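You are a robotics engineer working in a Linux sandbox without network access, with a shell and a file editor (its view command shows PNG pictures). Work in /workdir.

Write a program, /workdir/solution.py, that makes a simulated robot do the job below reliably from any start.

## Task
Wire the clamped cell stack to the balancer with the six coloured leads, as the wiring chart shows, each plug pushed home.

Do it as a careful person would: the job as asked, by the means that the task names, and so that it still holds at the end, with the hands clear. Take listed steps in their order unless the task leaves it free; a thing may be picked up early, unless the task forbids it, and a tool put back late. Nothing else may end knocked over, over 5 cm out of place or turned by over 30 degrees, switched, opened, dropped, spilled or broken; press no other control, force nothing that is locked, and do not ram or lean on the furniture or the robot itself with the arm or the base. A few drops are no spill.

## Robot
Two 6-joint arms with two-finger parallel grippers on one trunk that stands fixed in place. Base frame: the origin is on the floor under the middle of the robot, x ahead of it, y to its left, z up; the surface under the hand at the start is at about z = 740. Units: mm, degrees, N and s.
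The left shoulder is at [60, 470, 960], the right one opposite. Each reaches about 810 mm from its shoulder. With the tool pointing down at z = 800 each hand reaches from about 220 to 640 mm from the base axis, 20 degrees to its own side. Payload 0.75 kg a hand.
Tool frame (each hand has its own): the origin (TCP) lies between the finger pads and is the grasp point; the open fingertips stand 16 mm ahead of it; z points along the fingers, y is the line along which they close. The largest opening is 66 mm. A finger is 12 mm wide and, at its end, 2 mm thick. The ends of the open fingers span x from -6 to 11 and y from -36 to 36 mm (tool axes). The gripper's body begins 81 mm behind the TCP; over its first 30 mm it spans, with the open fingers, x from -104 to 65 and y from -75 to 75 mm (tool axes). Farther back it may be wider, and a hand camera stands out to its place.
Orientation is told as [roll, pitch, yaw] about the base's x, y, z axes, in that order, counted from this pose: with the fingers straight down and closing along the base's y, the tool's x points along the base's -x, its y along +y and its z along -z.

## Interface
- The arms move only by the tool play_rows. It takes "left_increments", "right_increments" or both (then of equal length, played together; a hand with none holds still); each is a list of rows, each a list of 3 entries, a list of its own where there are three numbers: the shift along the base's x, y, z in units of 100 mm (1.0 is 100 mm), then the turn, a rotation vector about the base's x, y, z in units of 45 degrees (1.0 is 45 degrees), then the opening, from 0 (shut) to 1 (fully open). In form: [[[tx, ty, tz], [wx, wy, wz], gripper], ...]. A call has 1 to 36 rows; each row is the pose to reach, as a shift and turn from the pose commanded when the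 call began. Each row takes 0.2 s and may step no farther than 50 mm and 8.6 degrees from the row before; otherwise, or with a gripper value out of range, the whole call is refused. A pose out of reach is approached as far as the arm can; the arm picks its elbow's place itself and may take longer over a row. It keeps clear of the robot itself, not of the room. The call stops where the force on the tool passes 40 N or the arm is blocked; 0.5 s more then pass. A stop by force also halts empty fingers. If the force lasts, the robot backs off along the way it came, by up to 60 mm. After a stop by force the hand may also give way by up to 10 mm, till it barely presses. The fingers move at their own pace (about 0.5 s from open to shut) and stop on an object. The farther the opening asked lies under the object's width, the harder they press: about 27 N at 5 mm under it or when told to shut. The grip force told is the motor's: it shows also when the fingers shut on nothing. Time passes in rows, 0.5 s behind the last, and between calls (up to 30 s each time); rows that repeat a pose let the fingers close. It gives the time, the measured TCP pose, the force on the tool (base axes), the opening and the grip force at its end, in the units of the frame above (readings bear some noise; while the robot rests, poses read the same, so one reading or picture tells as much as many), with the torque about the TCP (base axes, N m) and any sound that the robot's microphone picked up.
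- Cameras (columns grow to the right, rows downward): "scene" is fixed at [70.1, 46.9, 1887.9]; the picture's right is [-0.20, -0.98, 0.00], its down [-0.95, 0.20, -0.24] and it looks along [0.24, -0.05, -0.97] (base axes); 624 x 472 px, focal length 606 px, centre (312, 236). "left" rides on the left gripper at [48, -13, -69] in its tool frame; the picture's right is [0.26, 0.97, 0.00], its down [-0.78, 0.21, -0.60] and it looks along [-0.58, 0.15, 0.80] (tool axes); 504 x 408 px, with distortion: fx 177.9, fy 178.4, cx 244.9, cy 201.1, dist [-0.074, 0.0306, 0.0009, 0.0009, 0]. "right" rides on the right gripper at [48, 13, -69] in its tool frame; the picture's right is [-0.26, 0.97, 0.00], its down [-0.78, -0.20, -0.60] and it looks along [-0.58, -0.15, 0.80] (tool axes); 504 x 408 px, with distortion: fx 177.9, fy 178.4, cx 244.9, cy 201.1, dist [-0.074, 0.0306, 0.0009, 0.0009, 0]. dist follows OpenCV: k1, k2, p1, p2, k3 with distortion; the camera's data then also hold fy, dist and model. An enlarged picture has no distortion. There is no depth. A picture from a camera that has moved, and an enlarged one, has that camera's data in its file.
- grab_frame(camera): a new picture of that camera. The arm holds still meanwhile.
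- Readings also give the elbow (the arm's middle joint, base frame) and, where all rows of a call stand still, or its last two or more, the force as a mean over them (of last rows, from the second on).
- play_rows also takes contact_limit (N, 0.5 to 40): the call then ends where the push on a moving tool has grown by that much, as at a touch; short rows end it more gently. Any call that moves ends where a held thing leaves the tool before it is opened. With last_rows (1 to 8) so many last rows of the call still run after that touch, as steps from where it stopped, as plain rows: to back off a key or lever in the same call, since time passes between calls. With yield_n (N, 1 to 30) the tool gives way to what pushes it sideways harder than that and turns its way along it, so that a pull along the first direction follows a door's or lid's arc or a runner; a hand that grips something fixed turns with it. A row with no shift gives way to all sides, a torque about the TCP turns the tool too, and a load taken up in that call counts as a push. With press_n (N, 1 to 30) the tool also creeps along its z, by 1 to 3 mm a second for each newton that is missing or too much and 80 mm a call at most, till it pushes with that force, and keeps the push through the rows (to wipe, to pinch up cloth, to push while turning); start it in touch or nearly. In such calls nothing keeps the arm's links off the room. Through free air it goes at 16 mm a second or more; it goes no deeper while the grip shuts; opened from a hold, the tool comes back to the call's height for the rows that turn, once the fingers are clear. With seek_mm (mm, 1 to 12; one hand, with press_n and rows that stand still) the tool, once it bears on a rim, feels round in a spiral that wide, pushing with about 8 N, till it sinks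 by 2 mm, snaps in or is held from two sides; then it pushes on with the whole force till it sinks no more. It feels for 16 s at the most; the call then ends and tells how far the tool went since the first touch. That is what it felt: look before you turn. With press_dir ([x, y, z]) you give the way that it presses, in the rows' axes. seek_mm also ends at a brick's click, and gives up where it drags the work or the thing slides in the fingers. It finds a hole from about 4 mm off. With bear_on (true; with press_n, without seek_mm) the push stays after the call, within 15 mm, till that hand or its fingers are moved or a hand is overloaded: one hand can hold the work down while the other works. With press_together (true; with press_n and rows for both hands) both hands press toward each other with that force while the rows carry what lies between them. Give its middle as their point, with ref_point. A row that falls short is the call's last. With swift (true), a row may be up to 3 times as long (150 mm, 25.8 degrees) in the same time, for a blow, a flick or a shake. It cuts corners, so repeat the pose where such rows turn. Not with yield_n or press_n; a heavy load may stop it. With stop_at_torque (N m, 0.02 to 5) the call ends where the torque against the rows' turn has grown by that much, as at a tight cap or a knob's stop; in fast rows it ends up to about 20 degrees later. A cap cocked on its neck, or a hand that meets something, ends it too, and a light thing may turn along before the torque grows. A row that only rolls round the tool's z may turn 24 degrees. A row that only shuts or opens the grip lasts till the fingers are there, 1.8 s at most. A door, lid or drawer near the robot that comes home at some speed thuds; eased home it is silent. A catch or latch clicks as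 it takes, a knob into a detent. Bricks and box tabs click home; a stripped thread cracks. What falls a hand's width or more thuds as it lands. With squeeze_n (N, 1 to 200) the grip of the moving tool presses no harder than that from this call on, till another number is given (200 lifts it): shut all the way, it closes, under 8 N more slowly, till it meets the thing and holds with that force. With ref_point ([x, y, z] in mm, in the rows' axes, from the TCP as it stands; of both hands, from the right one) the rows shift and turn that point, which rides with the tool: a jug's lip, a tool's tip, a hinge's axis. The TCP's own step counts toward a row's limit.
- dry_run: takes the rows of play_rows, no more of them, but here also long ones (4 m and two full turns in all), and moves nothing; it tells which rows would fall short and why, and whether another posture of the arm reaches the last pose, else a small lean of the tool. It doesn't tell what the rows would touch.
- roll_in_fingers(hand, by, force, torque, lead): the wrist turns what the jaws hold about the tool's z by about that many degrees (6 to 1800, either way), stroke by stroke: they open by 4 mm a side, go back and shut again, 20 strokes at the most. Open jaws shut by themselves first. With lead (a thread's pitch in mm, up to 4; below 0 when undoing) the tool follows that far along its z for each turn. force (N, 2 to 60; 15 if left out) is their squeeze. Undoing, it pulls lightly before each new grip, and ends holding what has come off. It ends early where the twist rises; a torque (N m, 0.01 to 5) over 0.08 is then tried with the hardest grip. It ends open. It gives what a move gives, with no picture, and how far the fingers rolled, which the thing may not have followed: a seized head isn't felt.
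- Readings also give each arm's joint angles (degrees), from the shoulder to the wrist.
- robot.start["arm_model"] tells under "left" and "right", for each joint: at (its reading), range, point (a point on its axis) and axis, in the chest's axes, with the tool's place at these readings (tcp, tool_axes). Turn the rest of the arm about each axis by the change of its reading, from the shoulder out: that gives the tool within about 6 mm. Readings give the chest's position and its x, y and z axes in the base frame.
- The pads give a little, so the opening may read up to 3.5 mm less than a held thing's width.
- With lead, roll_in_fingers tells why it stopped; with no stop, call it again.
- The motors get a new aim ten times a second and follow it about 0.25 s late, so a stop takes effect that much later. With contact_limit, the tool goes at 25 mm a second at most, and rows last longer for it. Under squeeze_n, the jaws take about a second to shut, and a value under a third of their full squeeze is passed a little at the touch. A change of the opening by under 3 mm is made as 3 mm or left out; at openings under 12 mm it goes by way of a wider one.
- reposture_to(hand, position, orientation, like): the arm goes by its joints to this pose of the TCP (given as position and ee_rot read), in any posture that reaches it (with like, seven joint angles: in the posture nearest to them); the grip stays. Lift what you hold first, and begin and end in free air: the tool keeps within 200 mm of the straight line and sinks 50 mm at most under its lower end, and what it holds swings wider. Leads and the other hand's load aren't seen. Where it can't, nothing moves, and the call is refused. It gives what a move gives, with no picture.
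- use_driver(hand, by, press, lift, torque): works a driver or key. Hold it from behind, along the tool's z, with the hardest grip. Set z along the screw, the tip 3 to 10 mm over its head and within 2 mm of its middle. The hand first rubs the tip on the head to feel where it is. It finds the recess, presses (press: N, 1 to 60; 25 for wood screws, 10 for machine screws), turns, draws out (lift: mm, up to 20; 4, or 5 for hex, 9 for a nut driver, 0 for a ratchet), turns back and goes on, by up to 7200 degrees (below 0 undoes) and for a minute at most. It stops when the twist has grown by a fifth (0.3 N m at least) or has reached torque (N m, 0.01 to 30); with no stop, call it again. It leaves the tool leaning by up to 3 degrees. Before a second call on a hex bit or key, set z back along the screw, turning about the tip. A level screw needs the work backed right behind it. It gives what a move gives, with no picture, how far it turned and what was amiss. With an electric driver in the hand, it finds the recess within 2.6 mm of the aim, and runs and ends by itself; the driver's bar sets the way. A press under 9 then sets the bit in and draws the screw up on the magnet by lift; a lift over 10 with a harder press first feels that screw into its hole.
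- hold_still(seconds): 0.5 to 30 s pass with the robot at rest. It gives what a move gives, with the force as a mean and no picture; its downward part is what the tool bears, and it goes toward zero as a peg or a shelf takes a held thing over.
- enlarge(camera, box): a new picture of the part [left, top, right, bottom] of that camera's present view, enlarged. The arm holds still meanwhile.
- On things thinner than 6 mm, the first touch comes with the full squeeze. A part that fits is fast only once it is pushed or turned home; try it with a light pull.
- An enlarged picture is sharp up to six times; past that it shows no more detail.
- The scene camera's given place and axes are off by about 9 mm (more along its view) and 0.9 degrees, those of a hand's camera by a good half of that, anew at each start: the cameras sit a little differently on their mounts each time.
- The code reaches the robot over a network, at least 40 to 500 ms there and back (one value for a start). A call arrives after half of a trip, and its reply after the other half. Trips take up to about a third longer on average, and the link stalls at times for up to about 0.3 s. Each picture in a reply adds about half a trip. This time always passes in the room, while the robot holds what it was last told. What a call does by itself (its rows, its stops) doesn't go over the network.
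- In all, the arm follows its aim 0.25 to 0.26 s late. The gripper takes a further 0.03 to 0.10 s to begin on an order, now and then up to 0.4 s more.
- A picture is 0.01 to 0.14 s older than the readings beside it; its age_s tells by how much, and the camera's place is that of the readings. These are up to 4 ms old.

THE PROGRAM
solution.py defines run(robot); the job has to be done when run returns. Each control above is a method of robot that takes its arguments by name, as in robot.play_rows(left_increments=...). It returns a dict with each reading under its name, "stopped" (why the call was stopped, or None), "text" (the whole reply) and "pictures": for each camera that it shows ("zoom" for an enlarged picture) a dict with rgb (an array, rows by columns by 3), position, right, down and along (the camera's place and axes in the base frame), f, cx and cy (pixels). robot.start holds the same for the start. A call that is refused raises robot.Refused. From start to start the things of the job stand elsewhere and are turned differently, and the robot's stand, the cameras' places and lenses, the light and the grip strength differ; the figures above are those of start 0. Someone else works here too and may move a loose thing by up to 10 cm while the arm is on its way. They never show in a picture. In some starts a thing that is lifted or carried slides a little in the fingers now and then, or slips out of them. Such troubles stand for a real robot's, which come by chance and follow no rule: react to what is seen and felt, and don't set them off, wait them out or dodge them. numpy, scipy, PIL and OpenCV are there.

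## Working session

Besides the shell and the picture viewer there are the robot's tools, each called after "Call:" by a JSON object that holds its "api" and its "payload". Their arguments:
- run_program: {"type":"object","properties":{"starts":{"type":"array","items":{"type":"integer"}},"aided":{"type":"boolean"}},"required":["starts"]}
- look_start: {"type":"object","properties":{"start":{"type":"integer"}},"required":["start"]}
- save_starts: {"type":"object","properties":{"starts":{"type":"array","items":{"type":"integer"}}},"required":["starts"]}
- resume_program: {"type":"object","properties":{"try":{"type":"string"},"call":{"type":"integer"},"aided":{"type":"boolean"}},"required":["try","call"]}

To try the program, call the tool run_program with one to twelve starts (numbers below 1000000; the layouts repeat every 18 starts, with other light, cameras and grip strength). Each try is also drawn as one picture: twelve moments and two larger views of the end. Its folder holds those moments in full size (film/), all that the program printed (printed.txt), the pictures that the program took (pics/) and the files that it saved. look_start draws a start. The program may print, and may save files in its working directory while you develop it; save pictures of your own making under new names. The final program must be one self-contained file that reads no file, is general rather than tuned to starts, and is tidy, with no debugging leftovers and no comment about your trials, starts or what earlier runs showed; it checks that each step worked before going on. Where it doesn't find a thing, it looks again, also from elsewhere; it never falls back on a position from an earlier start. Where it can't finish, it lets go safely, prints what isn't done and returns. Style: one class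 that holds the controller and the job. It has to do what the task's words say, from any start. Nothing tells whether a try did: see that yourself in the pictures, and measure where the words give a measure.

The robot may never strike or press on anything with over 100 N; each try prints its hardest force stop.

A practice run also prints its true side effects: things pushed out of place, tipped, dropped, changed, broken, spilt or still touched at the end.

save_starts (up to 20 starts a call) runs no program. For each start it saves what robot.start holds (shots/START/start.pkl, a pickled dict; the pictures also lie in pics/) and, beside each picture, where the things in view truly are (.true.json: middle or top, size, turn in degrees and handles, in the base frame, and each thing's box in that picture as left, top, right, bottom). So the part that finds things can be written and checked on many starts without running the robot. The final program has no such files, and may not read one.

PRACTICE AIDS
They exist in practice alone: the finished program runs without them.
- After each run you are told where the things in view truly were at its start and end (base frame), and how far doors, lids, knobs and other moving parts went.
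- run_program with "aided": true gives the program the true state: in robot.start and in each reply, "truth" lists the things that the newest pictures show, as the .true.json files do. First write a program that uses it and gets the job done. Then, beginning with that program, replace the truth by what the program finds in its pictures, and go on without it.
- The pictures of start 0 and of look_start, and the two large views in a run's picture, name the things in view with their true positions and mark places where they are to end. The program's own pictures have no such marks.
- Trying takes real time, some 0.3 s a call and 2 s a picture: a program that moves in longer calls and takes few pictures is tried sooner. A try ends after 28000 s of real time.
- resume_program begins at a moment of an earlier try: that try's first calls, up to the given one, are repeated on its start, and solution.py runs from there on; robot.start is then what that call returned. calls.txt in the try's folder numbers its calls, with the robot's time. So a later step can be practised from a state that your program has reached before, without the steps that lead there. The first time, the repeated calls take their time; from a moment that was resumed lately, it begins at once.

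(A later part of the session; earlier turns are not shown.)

```bash
cd /workdir && cat src/c_plug.py src/d_base.py
```

```text
def tint_maps(view, grey):
    """Adds to a view its brightness and, for each tint, how surely a pixel has it."""
    view.smooth = cv2.GaussianBlur(view.image, (0, 0), 0.7)
    logs = np.log(view.smooth / np.float32(grey) + 0.04)
    view.light = logs[..., 1]
    chroma = logs[..., ::2] - logs[..., 1:2]
    distances = []
    for tint, least, most in TINTS.values():
        tint = np.float32(tint)
        share = np.clip(chroma @ tint / (tint @ tint), least, most)
        distances.append(((chroma - share[..., None] * tint) ** 2).sum(2))
    likely = np.exp((np.min(distances, 0) - distances) / (2 * 0.06 ** 2))
    view.tint = dict(zip(TINTS, np.float32(likely / likely.sum(0))))
    bright = np.clip((view.light + 0.3) / 0.2, 0, 1)
    view.tint['white'] = view.tint['neutral'] * bright
    view.tint['black'] = view.tint['neutral'] * (1 - bright) + view.tint['mat'] * np.clip((-1 - view.light) / 0.3, 0, 1)
    view.tint['dark'] = (view.tint['neutral'] + view.tint['mat']) * np.clip((-0.55 - view.light) / 0.25, 0, 1)


def plug_parts():
    """Corner points of the plug's convex parts: pin, body and strain relief."""
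    circle = np.array([heading(a) for a in range(0, 360, 15)])
    pin, relief = (np.vstack([r * circle + z * Z for r, z in rings])
                   for rings in (((1.95, PLUG_FACE), (1.95, 30), (1, PLUG_TIP)), ((4.5, -PLUG_FACE), (2.8, PLUG_TAIL))))
    ball = np.array([unit(v) for v in itertools.product(range(-3, 4), repeat=3) if 3 in np.abs(v)])
    core = np.array([PLUG_HALF, PLUG_HALF, PLUG_FACE]) - PLUG_BEVEL
    return pin, PLUG_BEVEL * ball + np.where(ball < 0, -1, 1) * core, relief


PLUG_PARTS = plug_parts()


def plug_outline(view, pose):
    """Points of the plug's outline in its own frame, their outward normals in the picture, and which are the pin's."""
    hulls = []
    for part in PLUG_PARTS:
        pixels = np.float32(project(view, apply(pose, part)))
        order = cv2.convexHull(pixels, returnPoints=False)[:, 0]
        hulls.append((part[order], pixels[order]))
    scale = view.focal / apart(pose, view.camera)
    points, normals, on_pin = [], [], []
    for k, (corners, pixels) in enumerate(hulls):
        corners, pixels = np.vstack([corners, corners[:1]]), np.vstack([pixels, pixels[:1]])
        length = np.r_[0, np.cumsum(np.linalg.norm(np.diff(pixels, axis=0), axis=1))]
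        for mark in np.arange(0, length[-1], scale * (0.6 if k == 0 else 0.9)):
            i = np.searchsorted(length, mark, 'right') - 1
            share = (mark - length[i]) / (length[i + 1] - length[i])
            point, pixel = (a[i] + share * (a[i + 1] - a[i]) for a in (corners, pixels))
            covered = any(cv2.pointPolygonTest(other, (float(pixel[0]), float(pixel[1])), True) > -0.7 * scale
                          for j, (_, other) in enumerate(hulls) if j != k)
            if not covered and point[2] > PLUG_TAIL + 0.5:
                edge = unit(pixels[i + 1] - pixels[i])
                points.append(point)
                normals.append((edge[1], -edge[0]))
                on_pin.append(k == 0)
    return np.array(points), np.array(normals), np.array(on_pin), scale


def edge_evidence(view, colour, inner, outer, on_pin):
    """How well pairs of pixels, just inside and outside the outline, fit a plug of that colour."""
    own = view.tint['neutral' if colour in ('black', 'white') else colour]
    inside, outside = (np.where(on_pin, sample(view.tint['brass'], p), sample(own, p)) for p in (inner, outer))
    rise = np.clip((sample(view.light, outer) - sample(view.light, inner)) / 0.4, -1, 1)
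    evidence = inside * (1 - outside * (1 - 0.45 * np.abs(rise)))
    if colour == 'black':
        evidence = np.where(on_pin, evidence, np.maximum(0.4 * evidence, rise * sample(view.tint['dark'], inner)))
    return evidence * visible(view, outer)


def search_plug(view, colour, guess, spread, trials):
    """How well, and by which move of about that spread, the guessed plug's outline can be put on the picture."""
    points, normals, on_pin, scale = plug_outline(view, guess)
    points, normals, on_pin = points[::2], normals[::2], on_pin[::2]
    random, best = np.random.default_rng(0), np.zeros(6)
    for width, gap in ((1.2, 1.8), (0.5, 1.3), (0.2, 0.9)):
        moves = np.vstack([best, best + random.normal(size=(trials, 6)) * spread * width])
        moved = points @ Rotation.from_rotvec(moves[:, :3], degrees=True).as_matrix().transpose(0, 2, 1)
        pixels = project(view, apply(guess, moved + moves[:, None, 3:]))
        step = normals * np.where(on_pin, min(gap, 1.3), gap)[:, None] * scale
        score = edge_evidence(view, colour, pixels - step, pixels + step, on_pin).mean(1)
        score -= 0.002 * ((moves / spread) ** 2).sum(1)
        best = moves[np.argmax(score)]
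    return score.max(), best


def plug_edges(view, colour, pose, span, sharp):
    """Where the plug's edges lie within span of its outline at that pose: by their colours, or sharply by the slope."""
    points, normals, on_pin, scale = plug_outline(view, pose)
    offsets = np.linspace(-1, 1, 33)[:, None] * max(span, 1.3 / scale)
    pixels = project(view, apply(pose, points))
    lines, step = pixels + offsets[..., None] * scale * normals, normals * max(0.5 * scale, 1.1)
    evidence = edge_evidence(view, colour, lines - step, lines + step, on_pin)
    belief = evidence.max(0)
    weights = belief * (belief > 0.2) / max(0.4, 0.8 / scale)
    if sharp:
        evidence = np.linalg.norm(sample(view.smooth, lines + 0.6 * normals) - sample(view.smooth, lines - 0.6 * normals), axis=2)
        weights = np.clip(evidence.max(0) / 12, 0, 1) * (belief > 0.1) / max(0.09, 0.4 / scale)
    crest = np.maximum(evidence - 0.7 * evidence.max(0), 1e-9) * np.exp(-0.5 * (offsets / offsets[-1]) ** 2)
    edges = pixels + ((crest * offsets).sum(0) / crest.sum(0) * scale)[:, None] * normals
    shown = visible(view, pixels)
    seen = [(belief[part & shown] > 0.3).sum() / max((part & shown).sum(), 0.3 * part.sum(), 1) for part in (~on_pin, on_pin)]
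    return points, edges, normals * (weights / scale)[:, None], seen


def fit_plug(view, colour, guess, spread, reach=1.0, trials=600):
    """Fits the plug's outline to a view.

    spread is the expected error of the guess (three turns, three shifts, in the plug's frame); the search goes
    reach times as far. Gives the pose, the shares of the body's and the pin's outline that were seen, and the
    share of the edges that it matches closely.
    """
    spread = np.array(spread, float)
    best = search_plug(view, colour, guess, spread * reach, trials)[1]
    for span, sharp in ((2.0, False), (1.2, False), (0.8, False), (0.7, True), (0.5, True), (0.4, True), (0.4, True)):
        points, edges, gauges, (body, pin) = plug_edges(view, colour, guess @ nudge(best), span, sharp)

        def residual(v):
            errors = ((project(view, apply(guess @ nudge(v), points)) - edges) * gauges).sum(1)
            return np.r_[np.sign(errors) * np.sqrt(np.log1p(errors ** 2)), v / spread]
        best = least_squares(residual, best, x_scale=spread, max_nfev=8).x
    used = gauges.any(1)
    match = np.exp(-residual(best)[:-6][used] ** 2).sum() / max(used.sum(), 1)
    return SimpleNamespace(pose=guess @ nudge(best), body=body, pin=pin, match=match)


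def plug_templates(angle):
    """Top-view filters (1 mm a pixel) for a plug's own colour and for its brass pin."""
    x, y = np.mgrid[-35:36, -35:36]
    along, across = x * heading(angle)[0] + y * heading(angle)[1], np.abs(y * heading(angle)[0] - x * heading(angle)[1])

    def zone(first, last, near, far):
        inside = (along > first) & (along < last) & (across >= near) & (across < far)
        return np.float32(inside / inside.sum())
    body = (0.8 * zone(-14, 14, 0, 5) + 0.2 * zone(-27, -17, 0, 2.5) - 0.4 * zone(-14, 14, 10, 13)
            - 0.5 * zone(21, 31, 0, 7) - 0.3 * zone(-30, -22, 7.5, 11))
    return body, zone(19, 30, 0, 2) - zone(19, 30, 4, 7)


def spot_plugs(view, colour, plane, size):
    """Likely poses of plugs of a colour that lie in the x-y plane of a pose, within size of its origin."""
    x, y = np.mgrid[-size:size + 1, -size:size + 1]
    places = np.stack([x, y, 0 * x], -1)
    pixels = project(view, apply(plane, places))
    own, brass = (sample(view.tint[name], pixels) * np.float32(visible(view, pixels)) for name in (colour, 'brass'))
    seeds = (cv2.blur(own, (9, 9)) > 0.75) & ndimage.maximum_filter(cv2.blur(brass, (3, 3)) > 0.5, 61)
    angles, poses = np.arange(0, 360, 10), []
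    templates = [plug_templates(angle) for angle in angles] if seeds.any() else []
    for extent in ndimage.find_objects(ndimage.label(ndimage.maximum_filter(seeds, 15))[0]):
        window = tuple(slice(max(part.start - 30, 0), part.stop + 30) for part in extent)
        scores = np.array([cv2.filter2D(own[window], -1, body, borderType=cv2.BORDER_CONSTANT)
                           + 0.6 * np.minimum(cv2.filter2D(brass[window], -1, pin, borderType=cv2.BORDER_CONSTANT), 0.6)
                           for body, pin in templates])
        score = scores.max(0) * seeds[window]
        while score.max() > 0.7:
            i, j = np.unravel_index(score.argmax(), score.shape)
            poses.append((score.max(), frame(heading(angles[scores[:, i, j].argmax()]), Z, places[window][i, j])))
            score[segment_distance(places[window], *apply(poses[-1][1], [-22 * Z, 16 * Z])) < 10] = 0
    return [plane @ pose for _, pose in sorted(poses, key=lambda item: -item[0])[:5]]


def drop_background(view, background):
    """Takes out of a view's tints all that an earlier view from the same place showed as well."""
    pixels = np.dstack(np.indices(view.light.shape)[::-1])
    rays = np.dstack([(pixels - view.centre) / view.focal, np.ones(view.light.shape)])
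    before, near = sample(background.smooth, project(background, apply(view.camera, 400 * rays))), np.ones((3, 3), np.uint8)
    change = np.maximum(view.smooth - cv2.dilate(before, near), cv2.erode(before, near) - view.smooth).max(2)
    new = cv2.dilate(cv2.morphologyEx(np.uint8(change > 9), cv2.MORPH_OPEN, near), near, iterations=3)
    view.tint = {name: tint * new for name, tint in view.tint.items()}


def find_hanging_plug(view, colour, guess, size):
    """Pose of the plug that a view shows hanging within size of the guess, however it is tilted; or None."""
    eye, spread, guesses = view.camera[:3, 3], np.array([4, 12, 15, 9, 1.5, 2.5]), [guess]
    for flat in spot_plugs(view, colour, frame(eye - guess[:3, 3], Z, guess[:3, 3]), size):
        guesses += [rigid(flat[:3, :3], eye + scale * (flat[:3, 3] - eye)) @ spin(1, pitch)
                    for pitch, scale in itertools.product((0, -25, 25, -50, 50), (0.87, 1, 1.15))]
    rough = [(*search_plug(view, colour, pose, spread, 300), pose) for pose in guesses if pose[2, 2] < 0]
    fits = [fit_plug(view, colour, pose @ nudge(move), 2 * spread, 0.3)
            for _, move, pose in sorted(rough, key=lambda item: -item[0])[:6]]
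    fits = [fit for fit in fits if fit.body > 0.6 and fit.pin > 0.5 and fit.match > 0.4 and fit.pose[2, 2] < -0.2]
    return max(fits, key=lambda fit: fit.match * (2 * fit.body + fit.pin)).pose if fits else None


def silhouette(view, solids, margin):
    """Mask of the pixels that these convex solids cover, widened by a margin in pixels."""
    covered = np.zeros(view.image.shape[:2], np.uint8)
    for corners in solids:
        pixels = np.clip(project(view, corners), -2e4, 2e4)
        cv2.fillConvexPoly(covered, cv2.convexHull(np.round(pixels).astype(np.int32)), 1)
    return cv2.distanceTransform(1 - covered, cv2.DIST_L2, 3) <= margin


class Wirer:
    """Drives the two arms and does the wiring job."""

    def __init__(self, robot):
        self.robot = robot
        self.reading = robot.start
        self.lens = {hand: robot.start['pictures'][hand] for hand in SIDE}
        self.opening = {hand: FULL_OPENING for hand in SIDE}
        self.offsets = {hand: np.zeros(6) for hand in SIDE}
        self.mount = {hand: camera_mount(hand) for hand in SIDE}
        self.grey = {}
        self.panel = {}
        self.table = TABLE_HEIGHT
        self.lying = {colour: [] for colour in WIRING}
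        self.plugged = {}
        self.misses = []
        self.snapped = False
        self.held = {hand: None for hand in SIDE}

    # ---- state ----

    def read_joints(self, hand, pose=None):
        """Joint angles as the motors tell them, for the tool pose that they report."""
        told = np.delete(np.array(self.reading[hand + '_joint angles'], float), 2)
        if pose is None:
            turn = Rotation.from_euler('xyz', self.reading[hand + '_ee_rot'], degrees=True).as_matrix()
            pose = rigid(turn @ np.diag([-1.0, 1, -1]), self.reading[hand + '_position'])
        q = backward(hand, pose)
        return q if q is not None and np.abs(q - told).max() < 3 else told

    def joints(self, hand):
        return self.read_joints(hand) + self.offsets[hand]

    def tool(self, hand):
        return forward(hand, self.joints(hand))

    def force(self, hand):
        return np.array(self.reading[hand + '_force'], float)

    def socket(self, name):
        panel, point = SOCKETS[name]
        return apply(self.panel[panel], point)

    def clearance(self, hand, q, opening, loose=(), load=None):
        """Least gap between the arm and the room; the fingertips may come down to the table."""
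        centres, radii = arm_spheres(hand, q, opening)
        if load:
            centres = np.vstack([centres, apply(forward(hand, q) @ load.pose, [PLUG_TAIL * Z, PLUG_TIP * Z])])
            radii = np.r_[radii, 8, 8]
        gaps = [centres[:, 2] - self.table + 12 * (radii < 8), box_distance(centres, (-300, -700, 0), (165, 700, 845))]
        for key, pose in self.panel.items():
            panel = PANELS[key]
            gaps.append(box_distance(apply(inverse(pose), centres), (*panel.low, -200), (*panel.high, 0))
                        + 4 * (radii < 8))
        if 'stack' in self.panel:
            local = apply(inverse(self.panel['stack']), centres)
            gaps += [box_distance(local, (215, -340, -200), (600, 250, 230)), 300 - local[:, 0],
                     box_distance(local, (-60, 530, -200), (600, 900, 0))]
        for name in self.plugged:
            foot = self.socket(name)
            gaps.append(np.minimum(segment_distance(centres, foot, foot + 26 * Z) - 8,
                                   segment_distance(centres, foot, foot + 46 * Z) - 3))
        for plug in loose:
            gaps.append(segment_distance(centres, *apply(plug, [-12 * Z, 12 * Z])) - PLUG_HALF + 6 * (radii < 5))
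        return (np.min(gaps, axis=0) - radii).min()

    # ---- motion ----

    def play(self, moves, **options):
        """Plays rows of (shift in mm, turn in degrees) for one hand or both; tells whether they ran to their end."""
        for hand, rows in moves.items():
            grip = float(np.clip(self.opening[hand] / FULL_OPENING, 0, 1))
< truncated lines 265-292 >
...rward(hand, a)[:3, 3], forward(hand, b)[:3, 3]
        count = int(max(np.linalg.norm(end - start) / 15, np.abs(b - a).max() / 6)) + 1
        path = []
        for share in np.linspace(0, 1, count + 1)[1:]:
            q = a + share * (b - a)
            pose = forward(hand, q)
            miss = start + share * (end - start) - pose[:3, 3]
            slopes = np.array([forward(hand, q + step)[:3, 3] - pose[:3, 3] for step in np.eye(6)[:3]]).T
            q[:3] += np.linalg.solve(slopes.T @ slopes + 0.3 * np.eye(3), slopes.T @ miss)
            path.append(q)
        return path

    def path_through(self, hand, keys):
        path = [self.joints(hand)]
        for q in keys:
            path += self.stretch(hand, path[-1], q)
        return path

    def raised(self, hand, q, height):
        """Joint angles with the fingers at least that high, the wrist as it is."""
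        goal = forward(hand, q)[:3, 3]
        goal[2] = max(goal[2], height)
        fit = least_squares(lambda v: np.r_[forward(hand, np.r_[v, q[3:]])[:3, 3] - goal, 0.05 * (v - q[:3])],
                            np.clip(q[:3], JOINT_RANGE[:3, 0] + 6, JOINT_RANGE[:3, 1] - 6),
                            bounds=(JOINT_RANGE[:3, 0] + 5, JOINT_RANGE[:3, 1] - 5))
        return np.r_[fit.x, q[3:]]

    def path_clearance(self, hand, path):
        """Least gap along a path, where it is tighter than at its ends."""
        opening = max(self.reading[hand + '_opening'], self.opening[hand])
        other = arm_spheres(OTHER[hand], self.joints(OTHER[hand]), self.reading[OTHER[hand] + '_opening'])
        gaps = np.array([min(self.clearance(hand, q, opening, load=self.held[hand]),
                             spheres_distance(arm_spheres(hand, q, opening), other)) for q in path])
        steps = np.arange(len(path))
        allowed = np.minimum(np.minimum(gaps[0] - 2 + 3 * steps, gaps[-1] - 2 + 3 * steps[::-1]), 25)
        return min((gaps - allowed).min(), min(joint_margin(q) for q in path[1:]) + 6)

    def travel(self, hand, goal, speed=40):
        """Goes to these joint angles, over the top of whatever is in the way; tells whether the hand got there."""
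        if goal is None:
            return False
        careful = self.plugged and apart(self.tool(hand), forward(hand, goal)) > 50
        for heights in ((OVER_CABLES, 320) if careful else (0, 80, 140, 200, OVER_CABLES, 320), (OVER_CABLES, 320)):
            here, best = self.joints(hand), None
            for height in heights:
                path = self.path_through(hand, [self.raised(hand, q, self.table + height) for q in (here, goal) if height] + [goal])
                gap = self.path_clearance(hand, path)
                if best is None or gap > best[0]:
                    best = gap, path
                if gap >= 0:
                    break
            if self.follow({hand: best[1]}, speed):
                return True
            if self.held[hand]:
                self.step(hand, 30 * Z)
            else:
                self.back_out(hand)
        return False

    def back_out(self, hand):
        """Draws the empty hand up, too gently to pull a plug, and turns its fingers down so that cables slide off."""
        for attempt in range(8):
            pose, turn = self.tool(hand), np.zeros(3)
            rise = self.table + OVER_CABLES - pose[2, 3]
            if rise < 10 and attempt > 1:
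                return
            if attempt:
                top = pose[:3, 3] + max(rise + 25, 25) * Z
                down, outward = 0.7 * (attempt > 3) * heading(100 * attempt) - Z, heading(bearing(top - shoulder(hand)))
                goals = [frame(down + lean * outward, pose[:3, 0], top) for lean in (0, 0.2, 0.4, 0.7, 1)]
                turn = turn_between(pose, next((goal for goal in goals if joint_margin(backward(hand, goal)) > 8), pose))
            count = int(max(min(rise / 3.2, 24), np.linalg.norm(turn) / 5, 2))
            self.play({hand: [(np.zeros(3), turn * k / count) for k in range(1, count + 1)]}, press_n=4, press_dir=[0, 0, 1])

    def step(self, hand, by, turn=(0, 0, 0), speed=10, **options):
        """A short straight move of the commanded pose."""
        count = int(max(np.linalg.norm(by) / speed, np.linalg.norm(turn) / 4)) + 1
        return self.play({hand: [(np.multiply(by, k / count), np.multiply(turn, k / count))
                                 for k in range(1, count + 1)]}, **options)

    def settle(self, hand, goal, tolerance):
        """Takes out what the soft joints left of the way to a pose; tells whether the hand is near it."""
        pose = self.tool(hand)
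        miss, turn = goal[:3, 3] - pose[:3, 3], turn_between(pose, goal)
        if np.linalg.norm(miss) > 60 or np.linalg.norm(turn) > 30:
            return False
        return (np.linalg.norm(miss) < tolerance and np.linalg.norm(turn) < tolerance / 2) or self.step(hand, miss, turn)

    def go(self, hand, pose, tolerance=4, speed=40):
        """Travels to a tool pose and settles there; tells whether the hand got there."""
        return self.travel(hand, backward(hand, pose), speed) and self.settle(hand, pose, tolerance)

    def approach(self, hand, point, goal, axis, stages, tolerance):
        """Brings a point of the hand along an axis to each of these distances from the goal.

        The arm only advances and the wrist corrects sideways, so that the big joints never reverse in their play.
        """
        for count, distance in enumerate(list(stages) + [stages[-1]] * 6):
            pose = self.tool(hand)
            error = goal - apply(pose, point)
            ahead = error @ axis - distance
            miss = error - (error @ axis) * axis
            if count >= len(stages) and np.linalg.norm(miss) < tolerance and ahead < 1:
                return True
            wrist = apply(pose, -WRIST_LENGTH * Z)
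            lever = apply(pose, point) - wrist
            slide = miss - axis * (miss @ lever) / (axis @ lever)
            turn = np.cross(lever, slide) / (lever @ lever)
            advance = axis * max(ahead - slide @ axis, 0) if ahead > 0.7 else 0
            if not self.step(hand, advance + np.cross(turn, pose[:3, 3] - wrist), np.degrees(turn), speed=8):
                return False
        return True

    def wait(self, seconds):
        self.reading = self.robot.hold_still(seconds=seconds)

    def set_opening(self, hand, opening):
        self.opening[hand] = opening
        self.play({hand: [STILL] * 2})

    def park(self, hand):
        pose = frame(-Z, -X, (290, 440 * SIDE[hand], self.table + 290))
        if np.linalg.norm(self.tool(hand)[:3, 3] - pose[:3, 3]) > 40:
            self.travel(hand, backward(hand, pose))

    # ---- looking ----

    def look(self, hand, target, zoom):
        """An enlarged picture around a point, with the camera's calibrated pose."""
        lens = self.lens[hand]
        size = np.array(lens['rgb'].shape[1::-1])
        p = apply(inverse(self.tool(hand) @ self.mount[hand]), target)
        ray = p[:2] / max(p[2], 1)
        bend = 1 + np.polyval([lens['dist'][1], lens['dist'][0], 0], ray @ ray) if 'dist' in lens else 1
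        half = size / 2 / zoom
        middle = np.clip(ray * bend * lens['f'] + [lens['cx'], lens['cy']], half, size - half)
        box = [float(v) for v in np.r_[middle - half, middle + half]]
        picture = self.robot.enlarge(camera=hand, box=box)['pictures']['zoom']
        told = frame(picture['along'], picture['right'], picture['position'])
        q = self.read_joints(hand, told @ inverse(camera_mount(hand)))
        view = SimpleNamespace(hand=hand, q=q, image=np.float32(picture['rgb']), focal=picture['f'],
                               centre=np.array([picture['cx'], picture['cy']]) - 0.5)
        view.free = finger_mask(view, self.mount[hand], self.reading[hand + '_opening'])
        self.place_camera(view)
        if hand in self.grey:
            tint_maps(view, self.grey[hand])
        return view

    def place_camera(self, view):
        view.tool = forward(view.hand, view.q + self.offsets[view.hand])
        view.camera = view.tool @ self.mount[view.hand]
        view.to_camera = inverse(view.camera)

    def viewpoint(self, hand, target, direction, distance, roll, sight=(-0.16, 0, 1)):
        """Tool pose whose camera sees the target from that direction, along the tool's line of sight."""
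        camera = frame(-np.asarray(direction), heading(180 + roll), target + distance * unit(direction))
        return camera @ inverse(frame(sight, X, self.mount[hand][:3, 3]))

    def look_from_above(self, hand, target, distance, zoom, lean=np.zeros(3)):
        """Brings the camera over a point, as nearly from above as the arm allows, and looks; None if it cannot."""
        inward = unit((shoulder(hand) - target) * [1, 1, 0])
        here, options = self.joints(hand), []
        for tilt, roll in itertools.product((0, 0.2, 0.4, 0.7, 1.0), (0, -30, 30, -60, 60, -90, 90)):
            q = backward(hand, self.viewpoint(hand, target, Z + lean + tilt * inward, distance, roll))
            if joint_margin(q) > 8 and self.clearance(hand, q, 0) > 25:
                low = max(self.table + OVER_CABLES - 30 - forward(hand, q)[2, 3], 0) * bool(self.plugged)
                options.append((100 * tilt + abs(roll) / 3 + np.abs(q - here).max() / 10 + low, q))
        if not options:
            return None
        self.opening[hand] = 0
        self.travel(hand, min(options, key=lambda option: option[0])[1])
        return self.look(hand, target, zoom)

    # ---- calibration ----

    def find_panels(self):
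        """First sight of the stack and the balancer; gives the views that showed them."""
        views = []
        for key, middle in (('balancer', (440, -190)), ('stack', (440, 10))):
            for dx, dy, lean in ((0, 0, 0), (0, -70, 0), (0, 70, 0), (0, 0, -0.3), (60, -100, -0.3), (-60, 100, 0.2)):
                guess = shift((middle[0] + dx, middle[1] + dy, self.table + PANELS[key].height))
                view = self.look_from_above('right', guess[:3, 3], 350, 1.8, lean * X)
                found = view and find_panel(view, key, guess, 130)
                if found and len(found[1]) >= 5:
                    self.panel[key] = shift((*found[0][:2, 3], guess[2, 3]))
                    views.append(view)
                    break
            else:
                raise RuntimeError('the %s was not found' % key)
        return views

    def calibration_poses(self, hand, target, count, random):
        """Varied arm postures that show the target, in a short order."""
        poses = []
        while len(poses) < count:
            pose = self.viewpoint(hand, target, Z + np.r_[random.uniform(-0.9, 0.9, 2), 0], random.uniform(170, 320),
                                  random.uniform(-90, 90) - 30 * SIDE[hand], (-0.2, random.uniform(-0.5, 0.5), 1))
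            q = backward(hand, pose)
            if joint_margin(q) > 10 and self.clearance(hand, q, 0) > 55:
                poses.append(q)
        order = [self.joints(hand)]
        while poses:
            order.append(poses.pop(int(np.argmin([np.abs(q - order[-1]).max() for q in poses]))))
        return order[1:]

    def adjust(self, sightings):
        """Fits joint offsets, camera mounts and panel poses to all the discs seen."""
        spread = np.r_[np.tile([1, 0.5, 0.5, 2.5, 2, 4, 0.35, 0.35, 0.35, 4, 4, 8], 2), np.tile([100, 100, 5, 5], 2)]
        anchors = [np.r_[self.panel[key][:2, 3], TABLE_HEIGHT + PANELS[key].height] for key in PANELS]

        def install(v):
            for hand, part in zip(SIDE, v[:24].reshape(2, 12)):
                self.offsets[hand], self.mount[hand] = part[:6], camera_mount(hand) @ nudge(part[6:])
            for key, anchor, part in zip(PANELS, anchors, v[24:].reshape(2, 4)):
                self.panel[key] = shift(anchor + part[:3]) @ spin(2, part[3])

        def residual(v):
            install(v)
            errors = [v / spread]
            for view, key, points, pixels, weights in sightings:
                self.place_camera(view)
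                errors.append(weights @ (project(view, apply(self.panel[key], points)) - pixels).ravel())
            return np.concatenate(errors)

        install(least_squares(residual, np.zeros(32), x_scale=spread, loss='soft_l1', f_scale=3, max_nfev=12).x)
        self.table = np.mean([self.panel[key][2, 3] - PANELS[key].height for key in PANELS])

    def sight_panels(self, view, span):
        """What a view tells of the panels, weighted by the unsteadiness of the arm's readings."""
        self.place_camera(view)
        sightings = []
        for key, pose in self.panel.items():
            found = visible(view, project(view, pose[:3, 3])) and find_panel(view, key, pose, span)
            if not found or (span > 20 and len(found[1]) < 5):
                continue
            seen = apply(view.to_camera @ found[0], found[1])
            jitter = np.array([(project(view, apply(view.camera @ nudge(step), seen))
                                - project(view, apply(view.camera, seen))).ravel()
                               for step in np.diag([0.07] * 3 + [0.3] * 3)]).T
            weights = np.linalg.inv(np.linalg.cholesky(jitter @ jitter.T + 0.01 * np.eye(len(jitter))))
            sightings.append((view, key, found[1], found[2], weights))
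        return sightings

    def calibrate(self):
        """Learns where the hands and their cameras truly are, from views of the socket panels."""
        self.park('left')
        views, random = self.find_panels(), np.random.default_rng(0)
        sightings = [s for view in views for s in self.sight_panels(view, 30)]
        for hand, targets in (('right', ('balancer', 'stack')), ('left', ('stack', 'stack'))):
            self.opening[hand], good = 0, 0
            for target in targets * 3:
                for q in self.calibration_poses(hand, self.panel[target][:3, 3], 7, random):
                    self.travel(hand, q)
                    views.append(self.look(hand, self.panel[target][:3, 3], 2.2))
                    new = self.sight_panels(views[-1], 60 if good < 4 else 20)
                    sightings += new
                    good += bool(new)
                    if new and good in (1, 2, 4, 7):
                        self.adjust(sightings)
                if good >= 11:
                    break
            if good < 7:
                raise RuntimeError('the %s camera could not be calibrated' % hand)
            self.park(hand)
        self.adjust(sightings)
        sightings = [s for view in views for s in self.sight_panels(view, 10)]
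        self.adjust(sightings)
        top = apply(self.panel['stack'], [[(x, y, 0) for x in range(-40, 40, 4)] for y in range(-60, 60, 4)])
        for hand in SIDE:
            self.grey[hand] = np.median([np.median(sample(view.image, project(view, top)), (0, 1))
                                         for view, key, *_ in sightings if (view.hand, key) == (hand, 'stack')], 0)
```

```bash
cd /workdir && sed -n 66,105p src/d_base.py && cat src/e_find.py src/f_take.py
```

```text
    # ---- motion ----

    def play(self, moves, **options):
        """Plays rows of (shift in mm, turn in degrees) for one hand or both; tells whether they ran to their end."""
        for hand, rows in moves.items():
            grip = float(np.clip(self.opening[hand] / FULL_OPENING, 0, 1))
            options[hand + '_increments'] = [[[float(v) / 100 for v in step], [float(v) / 45 for v in turn], grip]
                                             for step, turn in rows]
        self.reading = self.robot.play_rows(**options)
        self.snapped |= 'snap' in self.reading['text']
        return not self.reading['stopped']

    def follow(self, paths, speed):
        """Moves each of these hands through a dense list of joint angles that begins where its arm is."""
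        progress = {}
        for hand, path in paths.items():
            poses = [forward(hand, q - self.offsets[hand]) for q in path]
            costs = [max(apart(a, b) / speed, np.linalg.norm(turn_between(a, b)) / 7, np.abs(r - q).max() / 9, 1e-6)
                     for a, b, q, r in zip(poses, poses[1:], path, path[1:])]
            progress[hand] = np.r_[0, np.cumsum(costs)]
        count, poses = int(np.ceil(max((marks[-1] for marks in progress.values()), default=0))), {}
        for hand, path in paths.items():
            marks = np.linspace(0, progress[hand][-1], count + 1)
            poses[hand] = [forward(hand, q - self.offsets[hand]) for q in
                           np.array([np.interp(marks, progress[hand], column) for column in np.transpose(path)]).T]
        for first in range(0, count, 24):
            if not self.play({hand: [(pose[:3, 3] - way[first][:3, 3], turn_between(way[first], pose))
                                     for pose in way[first + 1:first + 25]] for hand, way in poses.items()}):
                return False
        return True

    def stretch(self, hand, a, b):
        """Joint angles from a to b: the wrist turns evenly while the fingers keep to a straight line."""
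        start, end = forward(hand, a)[:3, 3], forward(hand, b)[:3, 3]
        count = int(max(np.linalg.norm(end - start) / 15, np.abs(b - a).max() / 6)) + 1
        path = []
        for share in np.linspace(0, 1, count + 1)[1:]:
            q = a + share * (b - a)
            pose = forward(hand, q)
    # ---- finding the plugs ----

    def loose_count(self, colour):
        return 2 - sum(name in self.plugged for name in WIRING[colour])

    def note_plugs(self, view, middle, size):
        """Updates the lying plugs from what a view shows of the table, in a square around middle."""
        boxes = [apply(self.panel[key], list(itertools.product(*zip((*panel.low, -panel.height), (*panel.high, 0)))))
                 for key, panel in PANELS.items()]
        view.free &= ~silhouette(view, boxes, 1)
        for colour in WIRING:
            found = []
            plane = shift((middle[0], middle[1], self.table + PLUG_HALF))
            for guess in spot_plugs(view, colour, plane, size) if self.loose_count(colour) else ():
                fit = fit_plug(view, colour, guess, (4, 3, 5, 1.2, 1.5, 1.5))
                if fit.body > 0.7 and fit.pin > 0.55 and all(apart(fit.pose, plug.pose) > 9 for plug in found):
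                    pose = frame(fit.pose[:3, 2] * [1, 1, 0], Z, fit.pose[:3, 3])
                    found.append(SimpleNamespace(colour=colour, pose=pose, litter=self.litter(view, pose)))
            for old in self.lying[colour]:
                around = apply(old.pose, [(0, y, z) for y in (-12, 12) for z in (-20, 0, 35)])
                in_sight = visible(view, project(view, around)).all() and np.abs(around - middle)[:, :2].max() < size
                if not in_sight and all(apart(old.pose, plug.pose) > 12 for plug in found):
                    found.append(old)
            self.lying[colour] = found[:self.loose_count(colour)]

    def litter(self, view, pose):
        """Places on the table around a plug, 2 mm apart, where something else lies."""
        places = apply(pose, [(2 - PLUG_HALF, y, z) for y in range(-22, 23, 2) for z in range(-40, 50, 2)])
        pixels = project(view, places)
        scale = view.focal / np.linalg.norm(pose[:3, 3] - view.camera[:3, 3])
        own = silhouette(view, [apply(pose, part) for part in PLUG_PARTS], 2 + scale)
        bare = np.where(own | ~view.free, np.float32(1), view.tint['mat'])
        return places[sample(bare, pixels[None])[0] < 0.4]

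    def search(self, colours, places):
        """Looks at the table from above, place by place, till all loose plugs of these colours are known."""
        for place, lean in places:
            if all(len(self.lying[colour]) >= self.loose_count(colour) for colour in colours):
                return True
            target = np.array([place[0], place[1], self.table])
            hand = 'left' if target[1] > self.panel['stack'][1, 3] else 'right'
            self.park(OTHER[hand])
            view = self.look_from_above(hand, target, 320, 1.9, lean)
            if view:
                self.note_plugs(view, target, 260)
        return all(len(self.lying[colour]) >= self.loose_count(colour) for colour in colours)

    def survey_places(self, side):
        """Places to look at on one side of the table, each with the camera's lean: first plainly, then askew."""
        offsets = {1: ((-70, 300), (-100, 110), (70, 330), (90, 130)),
                   -1: ((-70, -470), (-110, -260), (-130, -60), (70, -470), (110, -130))}[side]
        return [(self.panel['stack'][:2, 3] + offset, np.array(lean))
                for lean in ((0, 0, 0), (-0.4, 0.3 * side, 0)) for offset in offsets]

    # ---- taking a plug ----

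    def reach_cost(self, hand, poses, opening, loose=()):
        """How awkward these tool poses are for the arm; infinite where it cannot or must not take them."""
        cost = 0
        for pose in poses:
            q = backward(hand, pose)
            margin = joint_margin(q)
            gap = self.clearance(hand, q, opening, loose) if margin > 3 else 0
            if gap < 1.5:
                return np.inf
            cost = max(cost, 40 / margin + 12 / gap)
        return cost

    def grasp_cost(self, hand, plug, grip, opening):
        """Cost of a grasp on the table, by the arm's posture and by what lies in the fingers' way."""
        pose = plug.pose @ grip
        others = [other.pose for plugs in self.lying.values() for other in plugs if other is not plug]
        cost = self.reach_cost(hand, (pose, pose @ shift(-HOVER * Z)), opening, others)
        for height, weight in ((3, 2.0), (11, 0.4)):
            x, y, z = apply(inverse(pose), plug.litter.reshape(-1, 3) + height * Z).T
            back = np.maximum(17.5 - z, 0)
            cost += weight * np.sum((z < 19) & (np.abs(y) < opening / 2 + 4) & (x > -4 - 0.4 * back) & (x < 9.5 + 0.2 * back))
        return cost + sum(10 + 30 * (np.linalg.norm(turn_between(pose, missed)) < 12)
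                          for missed in self.misses if apart(pose, missed) < 20)

    def ways(self, colour):
        """All ways to take a plug from the table, the cheapest first; a grip that cannot insert costs more."""
        ways = []
        for hand in SIDE:
            grips = [(abs(station) / 2 + 44 - lean, grip_pose(lean, station, 4))
                     for lean, station in itertools.product((44, 40), (0, 3, -4))]
            grips = [(cost + self.insertion(hand, socket_of(colour, hand), inverse(grip))[0], grip) for cost, grip in grips]
            grips += [(45 + abs(station) / 2, grip_pose(lean, station - 3 * facing, 4.5, facing))
                      for lean, station, facing in itertools.product((0, -25, 25, 40), (0, -8, 8), (1, -1))]
            ways += [SimpleNamespace(hand=hand, cost=cost + 24 / (opening - 16), grip=grip, opening=opening)
                     for (cost, grip), opening in itertools.product(grips, (28, 22, 19))]
        return sorted(ways, key=lambda way: way.cost)

    def plan(self, plugs, ways, limit=np.inf):
        """The cheapest of these ways for one of these plugs, or None."""
        best = None
        for way, plug in itertools.product(ways, plugs):
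            if way.cost >= limit:
                break
            cost = way.cost + self.grasp_cost(way.hand, plug, way.grip, way.opening)
            if cost < limit:
                best, limit = SimpleNamespace(**{**vars(way), 'cost': cost, 'plug': plug}), cost
        return best

    def aim(self, plan, ways):
        """Hovers over the planned plug and plans anew from close by; None if that plan no longer holds."""
        hand, colour = plan.hand, plan.plug.colour
        self.park(OTHER[hand])
        for _ in range(3):
            hover, known = plan.plug.pose @ plan.grip @ shift(-HOVER * Z), plan.plug
            self.opening[hand] = plan.opening
            if not self.go(hand, hover):
                break
            self.note_plugs(self.look(hand, apply(known.pose, 4 * Z), 2), known.pose[:3, 3], 130)
            self.lying[colour] = [plug for plug in self.lying[colour] if plug is not known]
            near = [plug for plug in self.lying[colour] if apart(plug.pose, known.pose) < 12]
            plan = self.plan(near[:1], [way for way in ways if way.hand == hand])
            if plan is None:
                break
            wanted = plan.plug.pose @ plan.grip @ shift(-HOVER * Z)
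            if apart(hover, wanted) < 22 and np.linalg.norm(turn_between(hover, wanted)) < 15:
                return plan
        self.misses.append(hover @ shift(HOVER * Z))
        return None

    def close_on(self, hand, pose):
        """Goes from hovering to a grasp pose and shuts the fingers; tells whether they met a plug's body."""
        if (self.settle(hand, pose @ shift(-(HOVER - 12) * Z), 2)
                and self.approach(hand, 14 * Z, apply(pose, 14 * Z), pose[:3, 2], (24, 12, 5, 0), 1.0)):
            opening = self.opening[hand]
            self.set_opening(hand, 0)
            if abs(self.reading[hand + '_opening'] - BODY_WIDTH) < 1.6:
                return True
            self.set_opening(hand, opening)
        self.step(hand, -HOVER * pose[:3, 2], speed=15)
        return False

    def grasp(self, hand, colour, plug, grip):
        """Takes hold of a plug that is in that pose; tells whether the hand has it."""
        if self.close_on(hand, plug @ grip):
            self.held[hand] = SimpleNamespace(colour=colour, pose=inverse(grip))
            self.held[hand].pose[[0, 2], 3] = (inverse(self.tool(hand)) @ plug)[[0, 2], 3]
        return self.holds(hand)

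    def pick(self, plan):
        """Takes the plug from the table and lifts it; tells whether the hand has it."""
        hand, plug = plan.hand, plan.plug
        self.opening[hand] = plan.opening
        self.misses.append(plug.pose @ plan.grip)
        if not self.grasp(hand, plug.colour, plug.pose, plan.grip):
            return False
        self.lying[plug.colour] = []
        self.step(hand, 70 * Z, speed=12)
        self.check_hold(hand)
        return self.holds(hand)

    def holds(self, hand):
        """Whether the fingers still have some part of the lead between them."""
        if self.reading[hand + '_opening'] < 1:
            self.held[hand] = None
        return self.held[hand] is not None

    def check_hold(self, hand, view=None):
        """Sees how the plug sits in the fingers now; tells whether that could be made out."""
        load = self.held[hand]
        if self.holds(hand):
            view = view or self.look(hand, apply(self.tool(hand) @ load.pose, 12 * Z), 3)
            for reach in (0.4, 1, 2.5):
                fit = fit_plug(view, load.colour, view.tool @ load.pose, (1.2, 6, 1, 4, 0.7, 4), reach)
                if fit.pin > 0.55 and fit.match > 0.45 and fit.body * fit.match > 0.23:
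                    load.pose = inverse(view.tool) @ fit.pose
                    return True
        return False

    def let_go(self, hand, opening, distance=HOVER):
        """Opens the fingers and draws them back."""
        self.held[hand] = None
        self.set_opening(hand, opening)
        self.step(hand, -distance * self.tool(hand)[:3, 2], speed=12)

    # ---- taking the plug that hangs from the other hand ----

    def hoist_postures(self, hand, end):
        """Ways to hold a lead up so that its far plug hangs at that point, as (cost, joint angles), the best first.

        An upright plug is tipped with its tail toward the other arm, where its cable already is.
        """
        load, here, options = self.held[hand], self.joints(hand), []
        outward, upright = bearing(end - shoulder(hand)), (self.tool(hand) @ load.pose)[2, 2] < -0.8
        for yaw, pitch, roll in itertools.product(range(-45, 46, 15), (-0.9, -0.5, -0.2, 0.1, 0.4), range(-120, 121, 20)):
            pose = frame(heading(outward + yaw) + pitch * Z, -Z, (0, 0, 0)) @ spin(2, roll)
            plug = pose @ load.pose
            if -0.8 < plug[2, 2] < 0.3:
                cable = hanging_cable(plug)
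                q = backward(hand, shift(end - cable[-1]) @ pose)
                if joint_margin(q) > 4 and cable_gap(hand, pose, cable) > 10:
                    wrong_way = 20 * upright * max(0.6 - plug[1, 2] * SIDE[hand], 0)
                    options.append((60 / joint_margin(q) + 3 * abs(plug[2, 2]) + np.abs(q - here).max() / 40 + wrong_way, q))
        return sorted(options, key=lambda option: option[0])

    def hoist_path(self, hand, postures, through=()):
        """Path to the best of these postures on which the hanging cable keeps off the hand."""
        paths = []
        for cost, q in postures[:12]:
            path = self.path_through(hand, [*through, q])
            poses = [forward(hand, q) for q in path[3::2]]
            gaps = [cable_gap(hand, pose, hanging_cable(pose @ self.held[hand].pose)) for pose in poses]
            rises = [-(pose @ self.held[hand].pose)[2, 2] for pose in [self.tool(hand)] + poses]
            paths.append((cost - min(gaps + [0]) + 50 * max(max(rises) - max(rises[0], 0.8), 0), path))
        return min(paths, key=lambda option: option[0], default=(0, [self.joints(hand)]))[1]

    def level_posture(self, hand, point):
        """Cost and joint angles that hold the plug at a point, its cable rising clear of the hand."""
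        options = [(np.inf, None)]
        for rise, yaw in itertools.product((90, 70, 50, 30, 10), range(-60, 61, 15)):
            ahead, c, s = heading(bearing(point - shoulder(hand)) + yaw), np.cos(np.radians(rise)), np.sin(np.radians(rise))
            pose = frame(-c * ahead - s * Z, c * Z - s * ahead, point) @ inverse(self.held[hand].pose)
            cost = self.reach_cost(hand, [pose], 45)
            if cost < np.inf:
                cost += (90 - rise) / 20 + abs(yaw) / 30 + np.abs(backward(hand, pose) - self.joints(hand)).max() / 60
                options.append((cost, backward(hand, pose)))
        return min(options, key=lambda option: option[0])

    def catch_pose(self, hand, plug, avoid=()):
        """Cost and pose, with x toward the hand, of a hanging plug as that hand had best take it."""
        options, tail = [(np.inf, None)], apply(plug, PLUG_TAIL * Z)
        for yaw in range(-75, 76, 15):
            pose = frame(plug[:3, 2], heading(bearing(shoulder(hand) - plug[:3, 3]) + yaw), plug[:3, 3])
            grasp = pose @ AIR_GRIP
            cost = self.reach_cost(hand, [grasp @ shift(-d * Z) for d in (-5, HOVER + 20)], 45)
            if cost < np.inf:
                cost += max(2 - cable_gap(hand, grasp, [tail, tail + 400 * Z]), 0) / 2 + abs(yaw) / 40
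                cost += 6 * abs((pose[:3, 0] @ plug[:3, 0]) * (pose[:3, 0] @ plug[:3, 1]))
                cost += sum(60 * max(other[:3, 0] @ pose[:3, 0] - 0.6, 0) for other in avoid)
                options.append((cost + np.linalg.norm(turn_between(self.tool(hand), grasp)) / 15, pose))
        return min(options, key=lambda option: option[0])

    def meeting_point(self, holder):
        """Where a lead's end can hang for the other hand to take, with the holder's postures for it."""
        options = []
        for side, height in itertools.product(range(-50, 151, 50), (250, 280)):
            end = np.array([self.panel['stack'][0, 3] - 95, side * SIDE[holder], self.table + height])
            postures = self.hoist_postures(holder, end)
            if postures:
                options.append((postures[0][0] + self.catch_pose(OTHER[holder], frame(-Z, X, end))[0] - height / 30, end, postures))
        return min(options, key=lambda option: option[0], default=(0, end, []))[1:]

    def hoist(self, hand, over):
        """Lifts the held lead clear of the table, over that point; tells whether the hand still has it."""
        for height in (200, 170, 130, 80):
            postures = self.hoist_postures(hand, np.r_[over[:2], self.table + height])
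            if postures:
                self.follow({hand: self.hoist_path(hand, postures, [self.raised(hand, self.joints(hand), self.table + 220)])}, 25)
                break
        return self.holds(hand)

    def offer(self, hand):
        """Holds the hanging lead where the other hand can take its end."""
        self.park(OTHER[hand])
        self.follow({hand: self.hoist_path(hand, self.meeting_point(hand)[1])}, 20)

    def spot_hanging(self, hand, sides):
        """Looks for the hanging plug from a new side, with the lead first lifted for a picture of the background."""
        holder = OTHER[hand]
        load, low = self.held[holder], self.joints(holder)
        guess = frame(-Z, X, hanging_cable(self.tool(holder) @ load.pose)[-1])
        side = self.catch_pose(hand, guess, sides)[1]
        if side is None:
            return None
        sides.append(side)
        self.follow({holder: self.path_through(holder, [self.raised(holder, low, self.tool(holder)[2, 3] + 80)])}, 20)
        self.opening[hand] = 45
        self.travel(hand, backward(hand, side @ AIR_GRIP @ shift(-(HOVER + 60) * Z)))
        self.wait(1)
        background = self.look(hand, guess[:3, 3], 1.8)
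        self.follow({holder: self.path_through(holder, [low])}, 10)
        self.wait(2)
        view = self.look(hand, guess[:3, 3], 1.8)
        drop_background(view, background)
        return find_hanging_plug(view, load.colour, guess, 110)

    def take_hanging(self, hand, plug):
        """Closes in on a hanging plug that was seen in that pose and takes it; tells whether the hand has it well."""
        colour, missed = self.held[OTHER[hand]].colour, []
        for _ in range(8):
            goal = None if plug is None else self.catch_pose(hand, plug, missed[-1:])[1]
            if goal is None or not self.holds(OTHER[hand]):
                break
            hover = goal @ AIR_GRIP @ shift(-HOVER * Z)
            if apart(hover, self.tool(hand)) > 14 or np.linalg.norm(turn_between(hover, self.tool(hand))) > 8:
                self.go(hand, hover, 8)
            elif self.grasp(hand, colour, goal, AIR_GRIP):
                if (self.check_hold(hand) and self.well_held(hand)) or not self.holds(OTHER[hand]):
                    return True
                self.let_go(hand, 45)
                self.wait(3)
            else:
                missed.append(goal)
            plug = find_hanging_plug(self.look(hand, plug[:3, 3], 2.4), colour, plug, 50)
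        return False

    def catch(self, hand):
        """Takes the plug that hangs from the other hand; tells whether this hand has it."""
        sides = []
        return any(self.holds(OTHER[hand]) and self.take_hanging(hand, self.spot_hanging(hand, sides)) for _ in range(4))

    def lay_down(self, hand):
        """Lays the held lead on the table, on the hand's own side, and lets it go."""
        self.park(OTHER[hand])
        load, options = self.held[hand], []
        others = [plug.pose for plugs in self.lying.values() for plug in plugs]
        for x, y, azimuth, roll in itertools.product((-60, 0), (290, 360, 430), range(120, 241, 20), range(0, 360, 90)):
            place = self.panel['stack'][:3, 3] * [1, 1, 0] + (x, y * SIDE[hand] - 100, self.table + PLUG_HALF + 8)
            pose = frame(heading(azimuth), Z, place) @ spin(2, roll) @ inverse(load.pose)
            cost = self.reach_cost(hand, (pose, shift(HOVER * Z) @ pose), 28, others) + abs(azimuth - 180) / 20
            options.append((cost + sum(max(90 - apart(pose, other), 0) / 10 for other in others), pose))
        pose = min(options, key=lambda option: option[0])[1]
        self.hoist(hand, pose[:3, 3] + 100 * X)
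        if self.go(hand, shift(HOVER * Z) @ pose, speed=20):
            self.step(hand, -HOVER * Z, contact_limit=10)
        self.let_go(hand, 28)
        self.park(hand)
```

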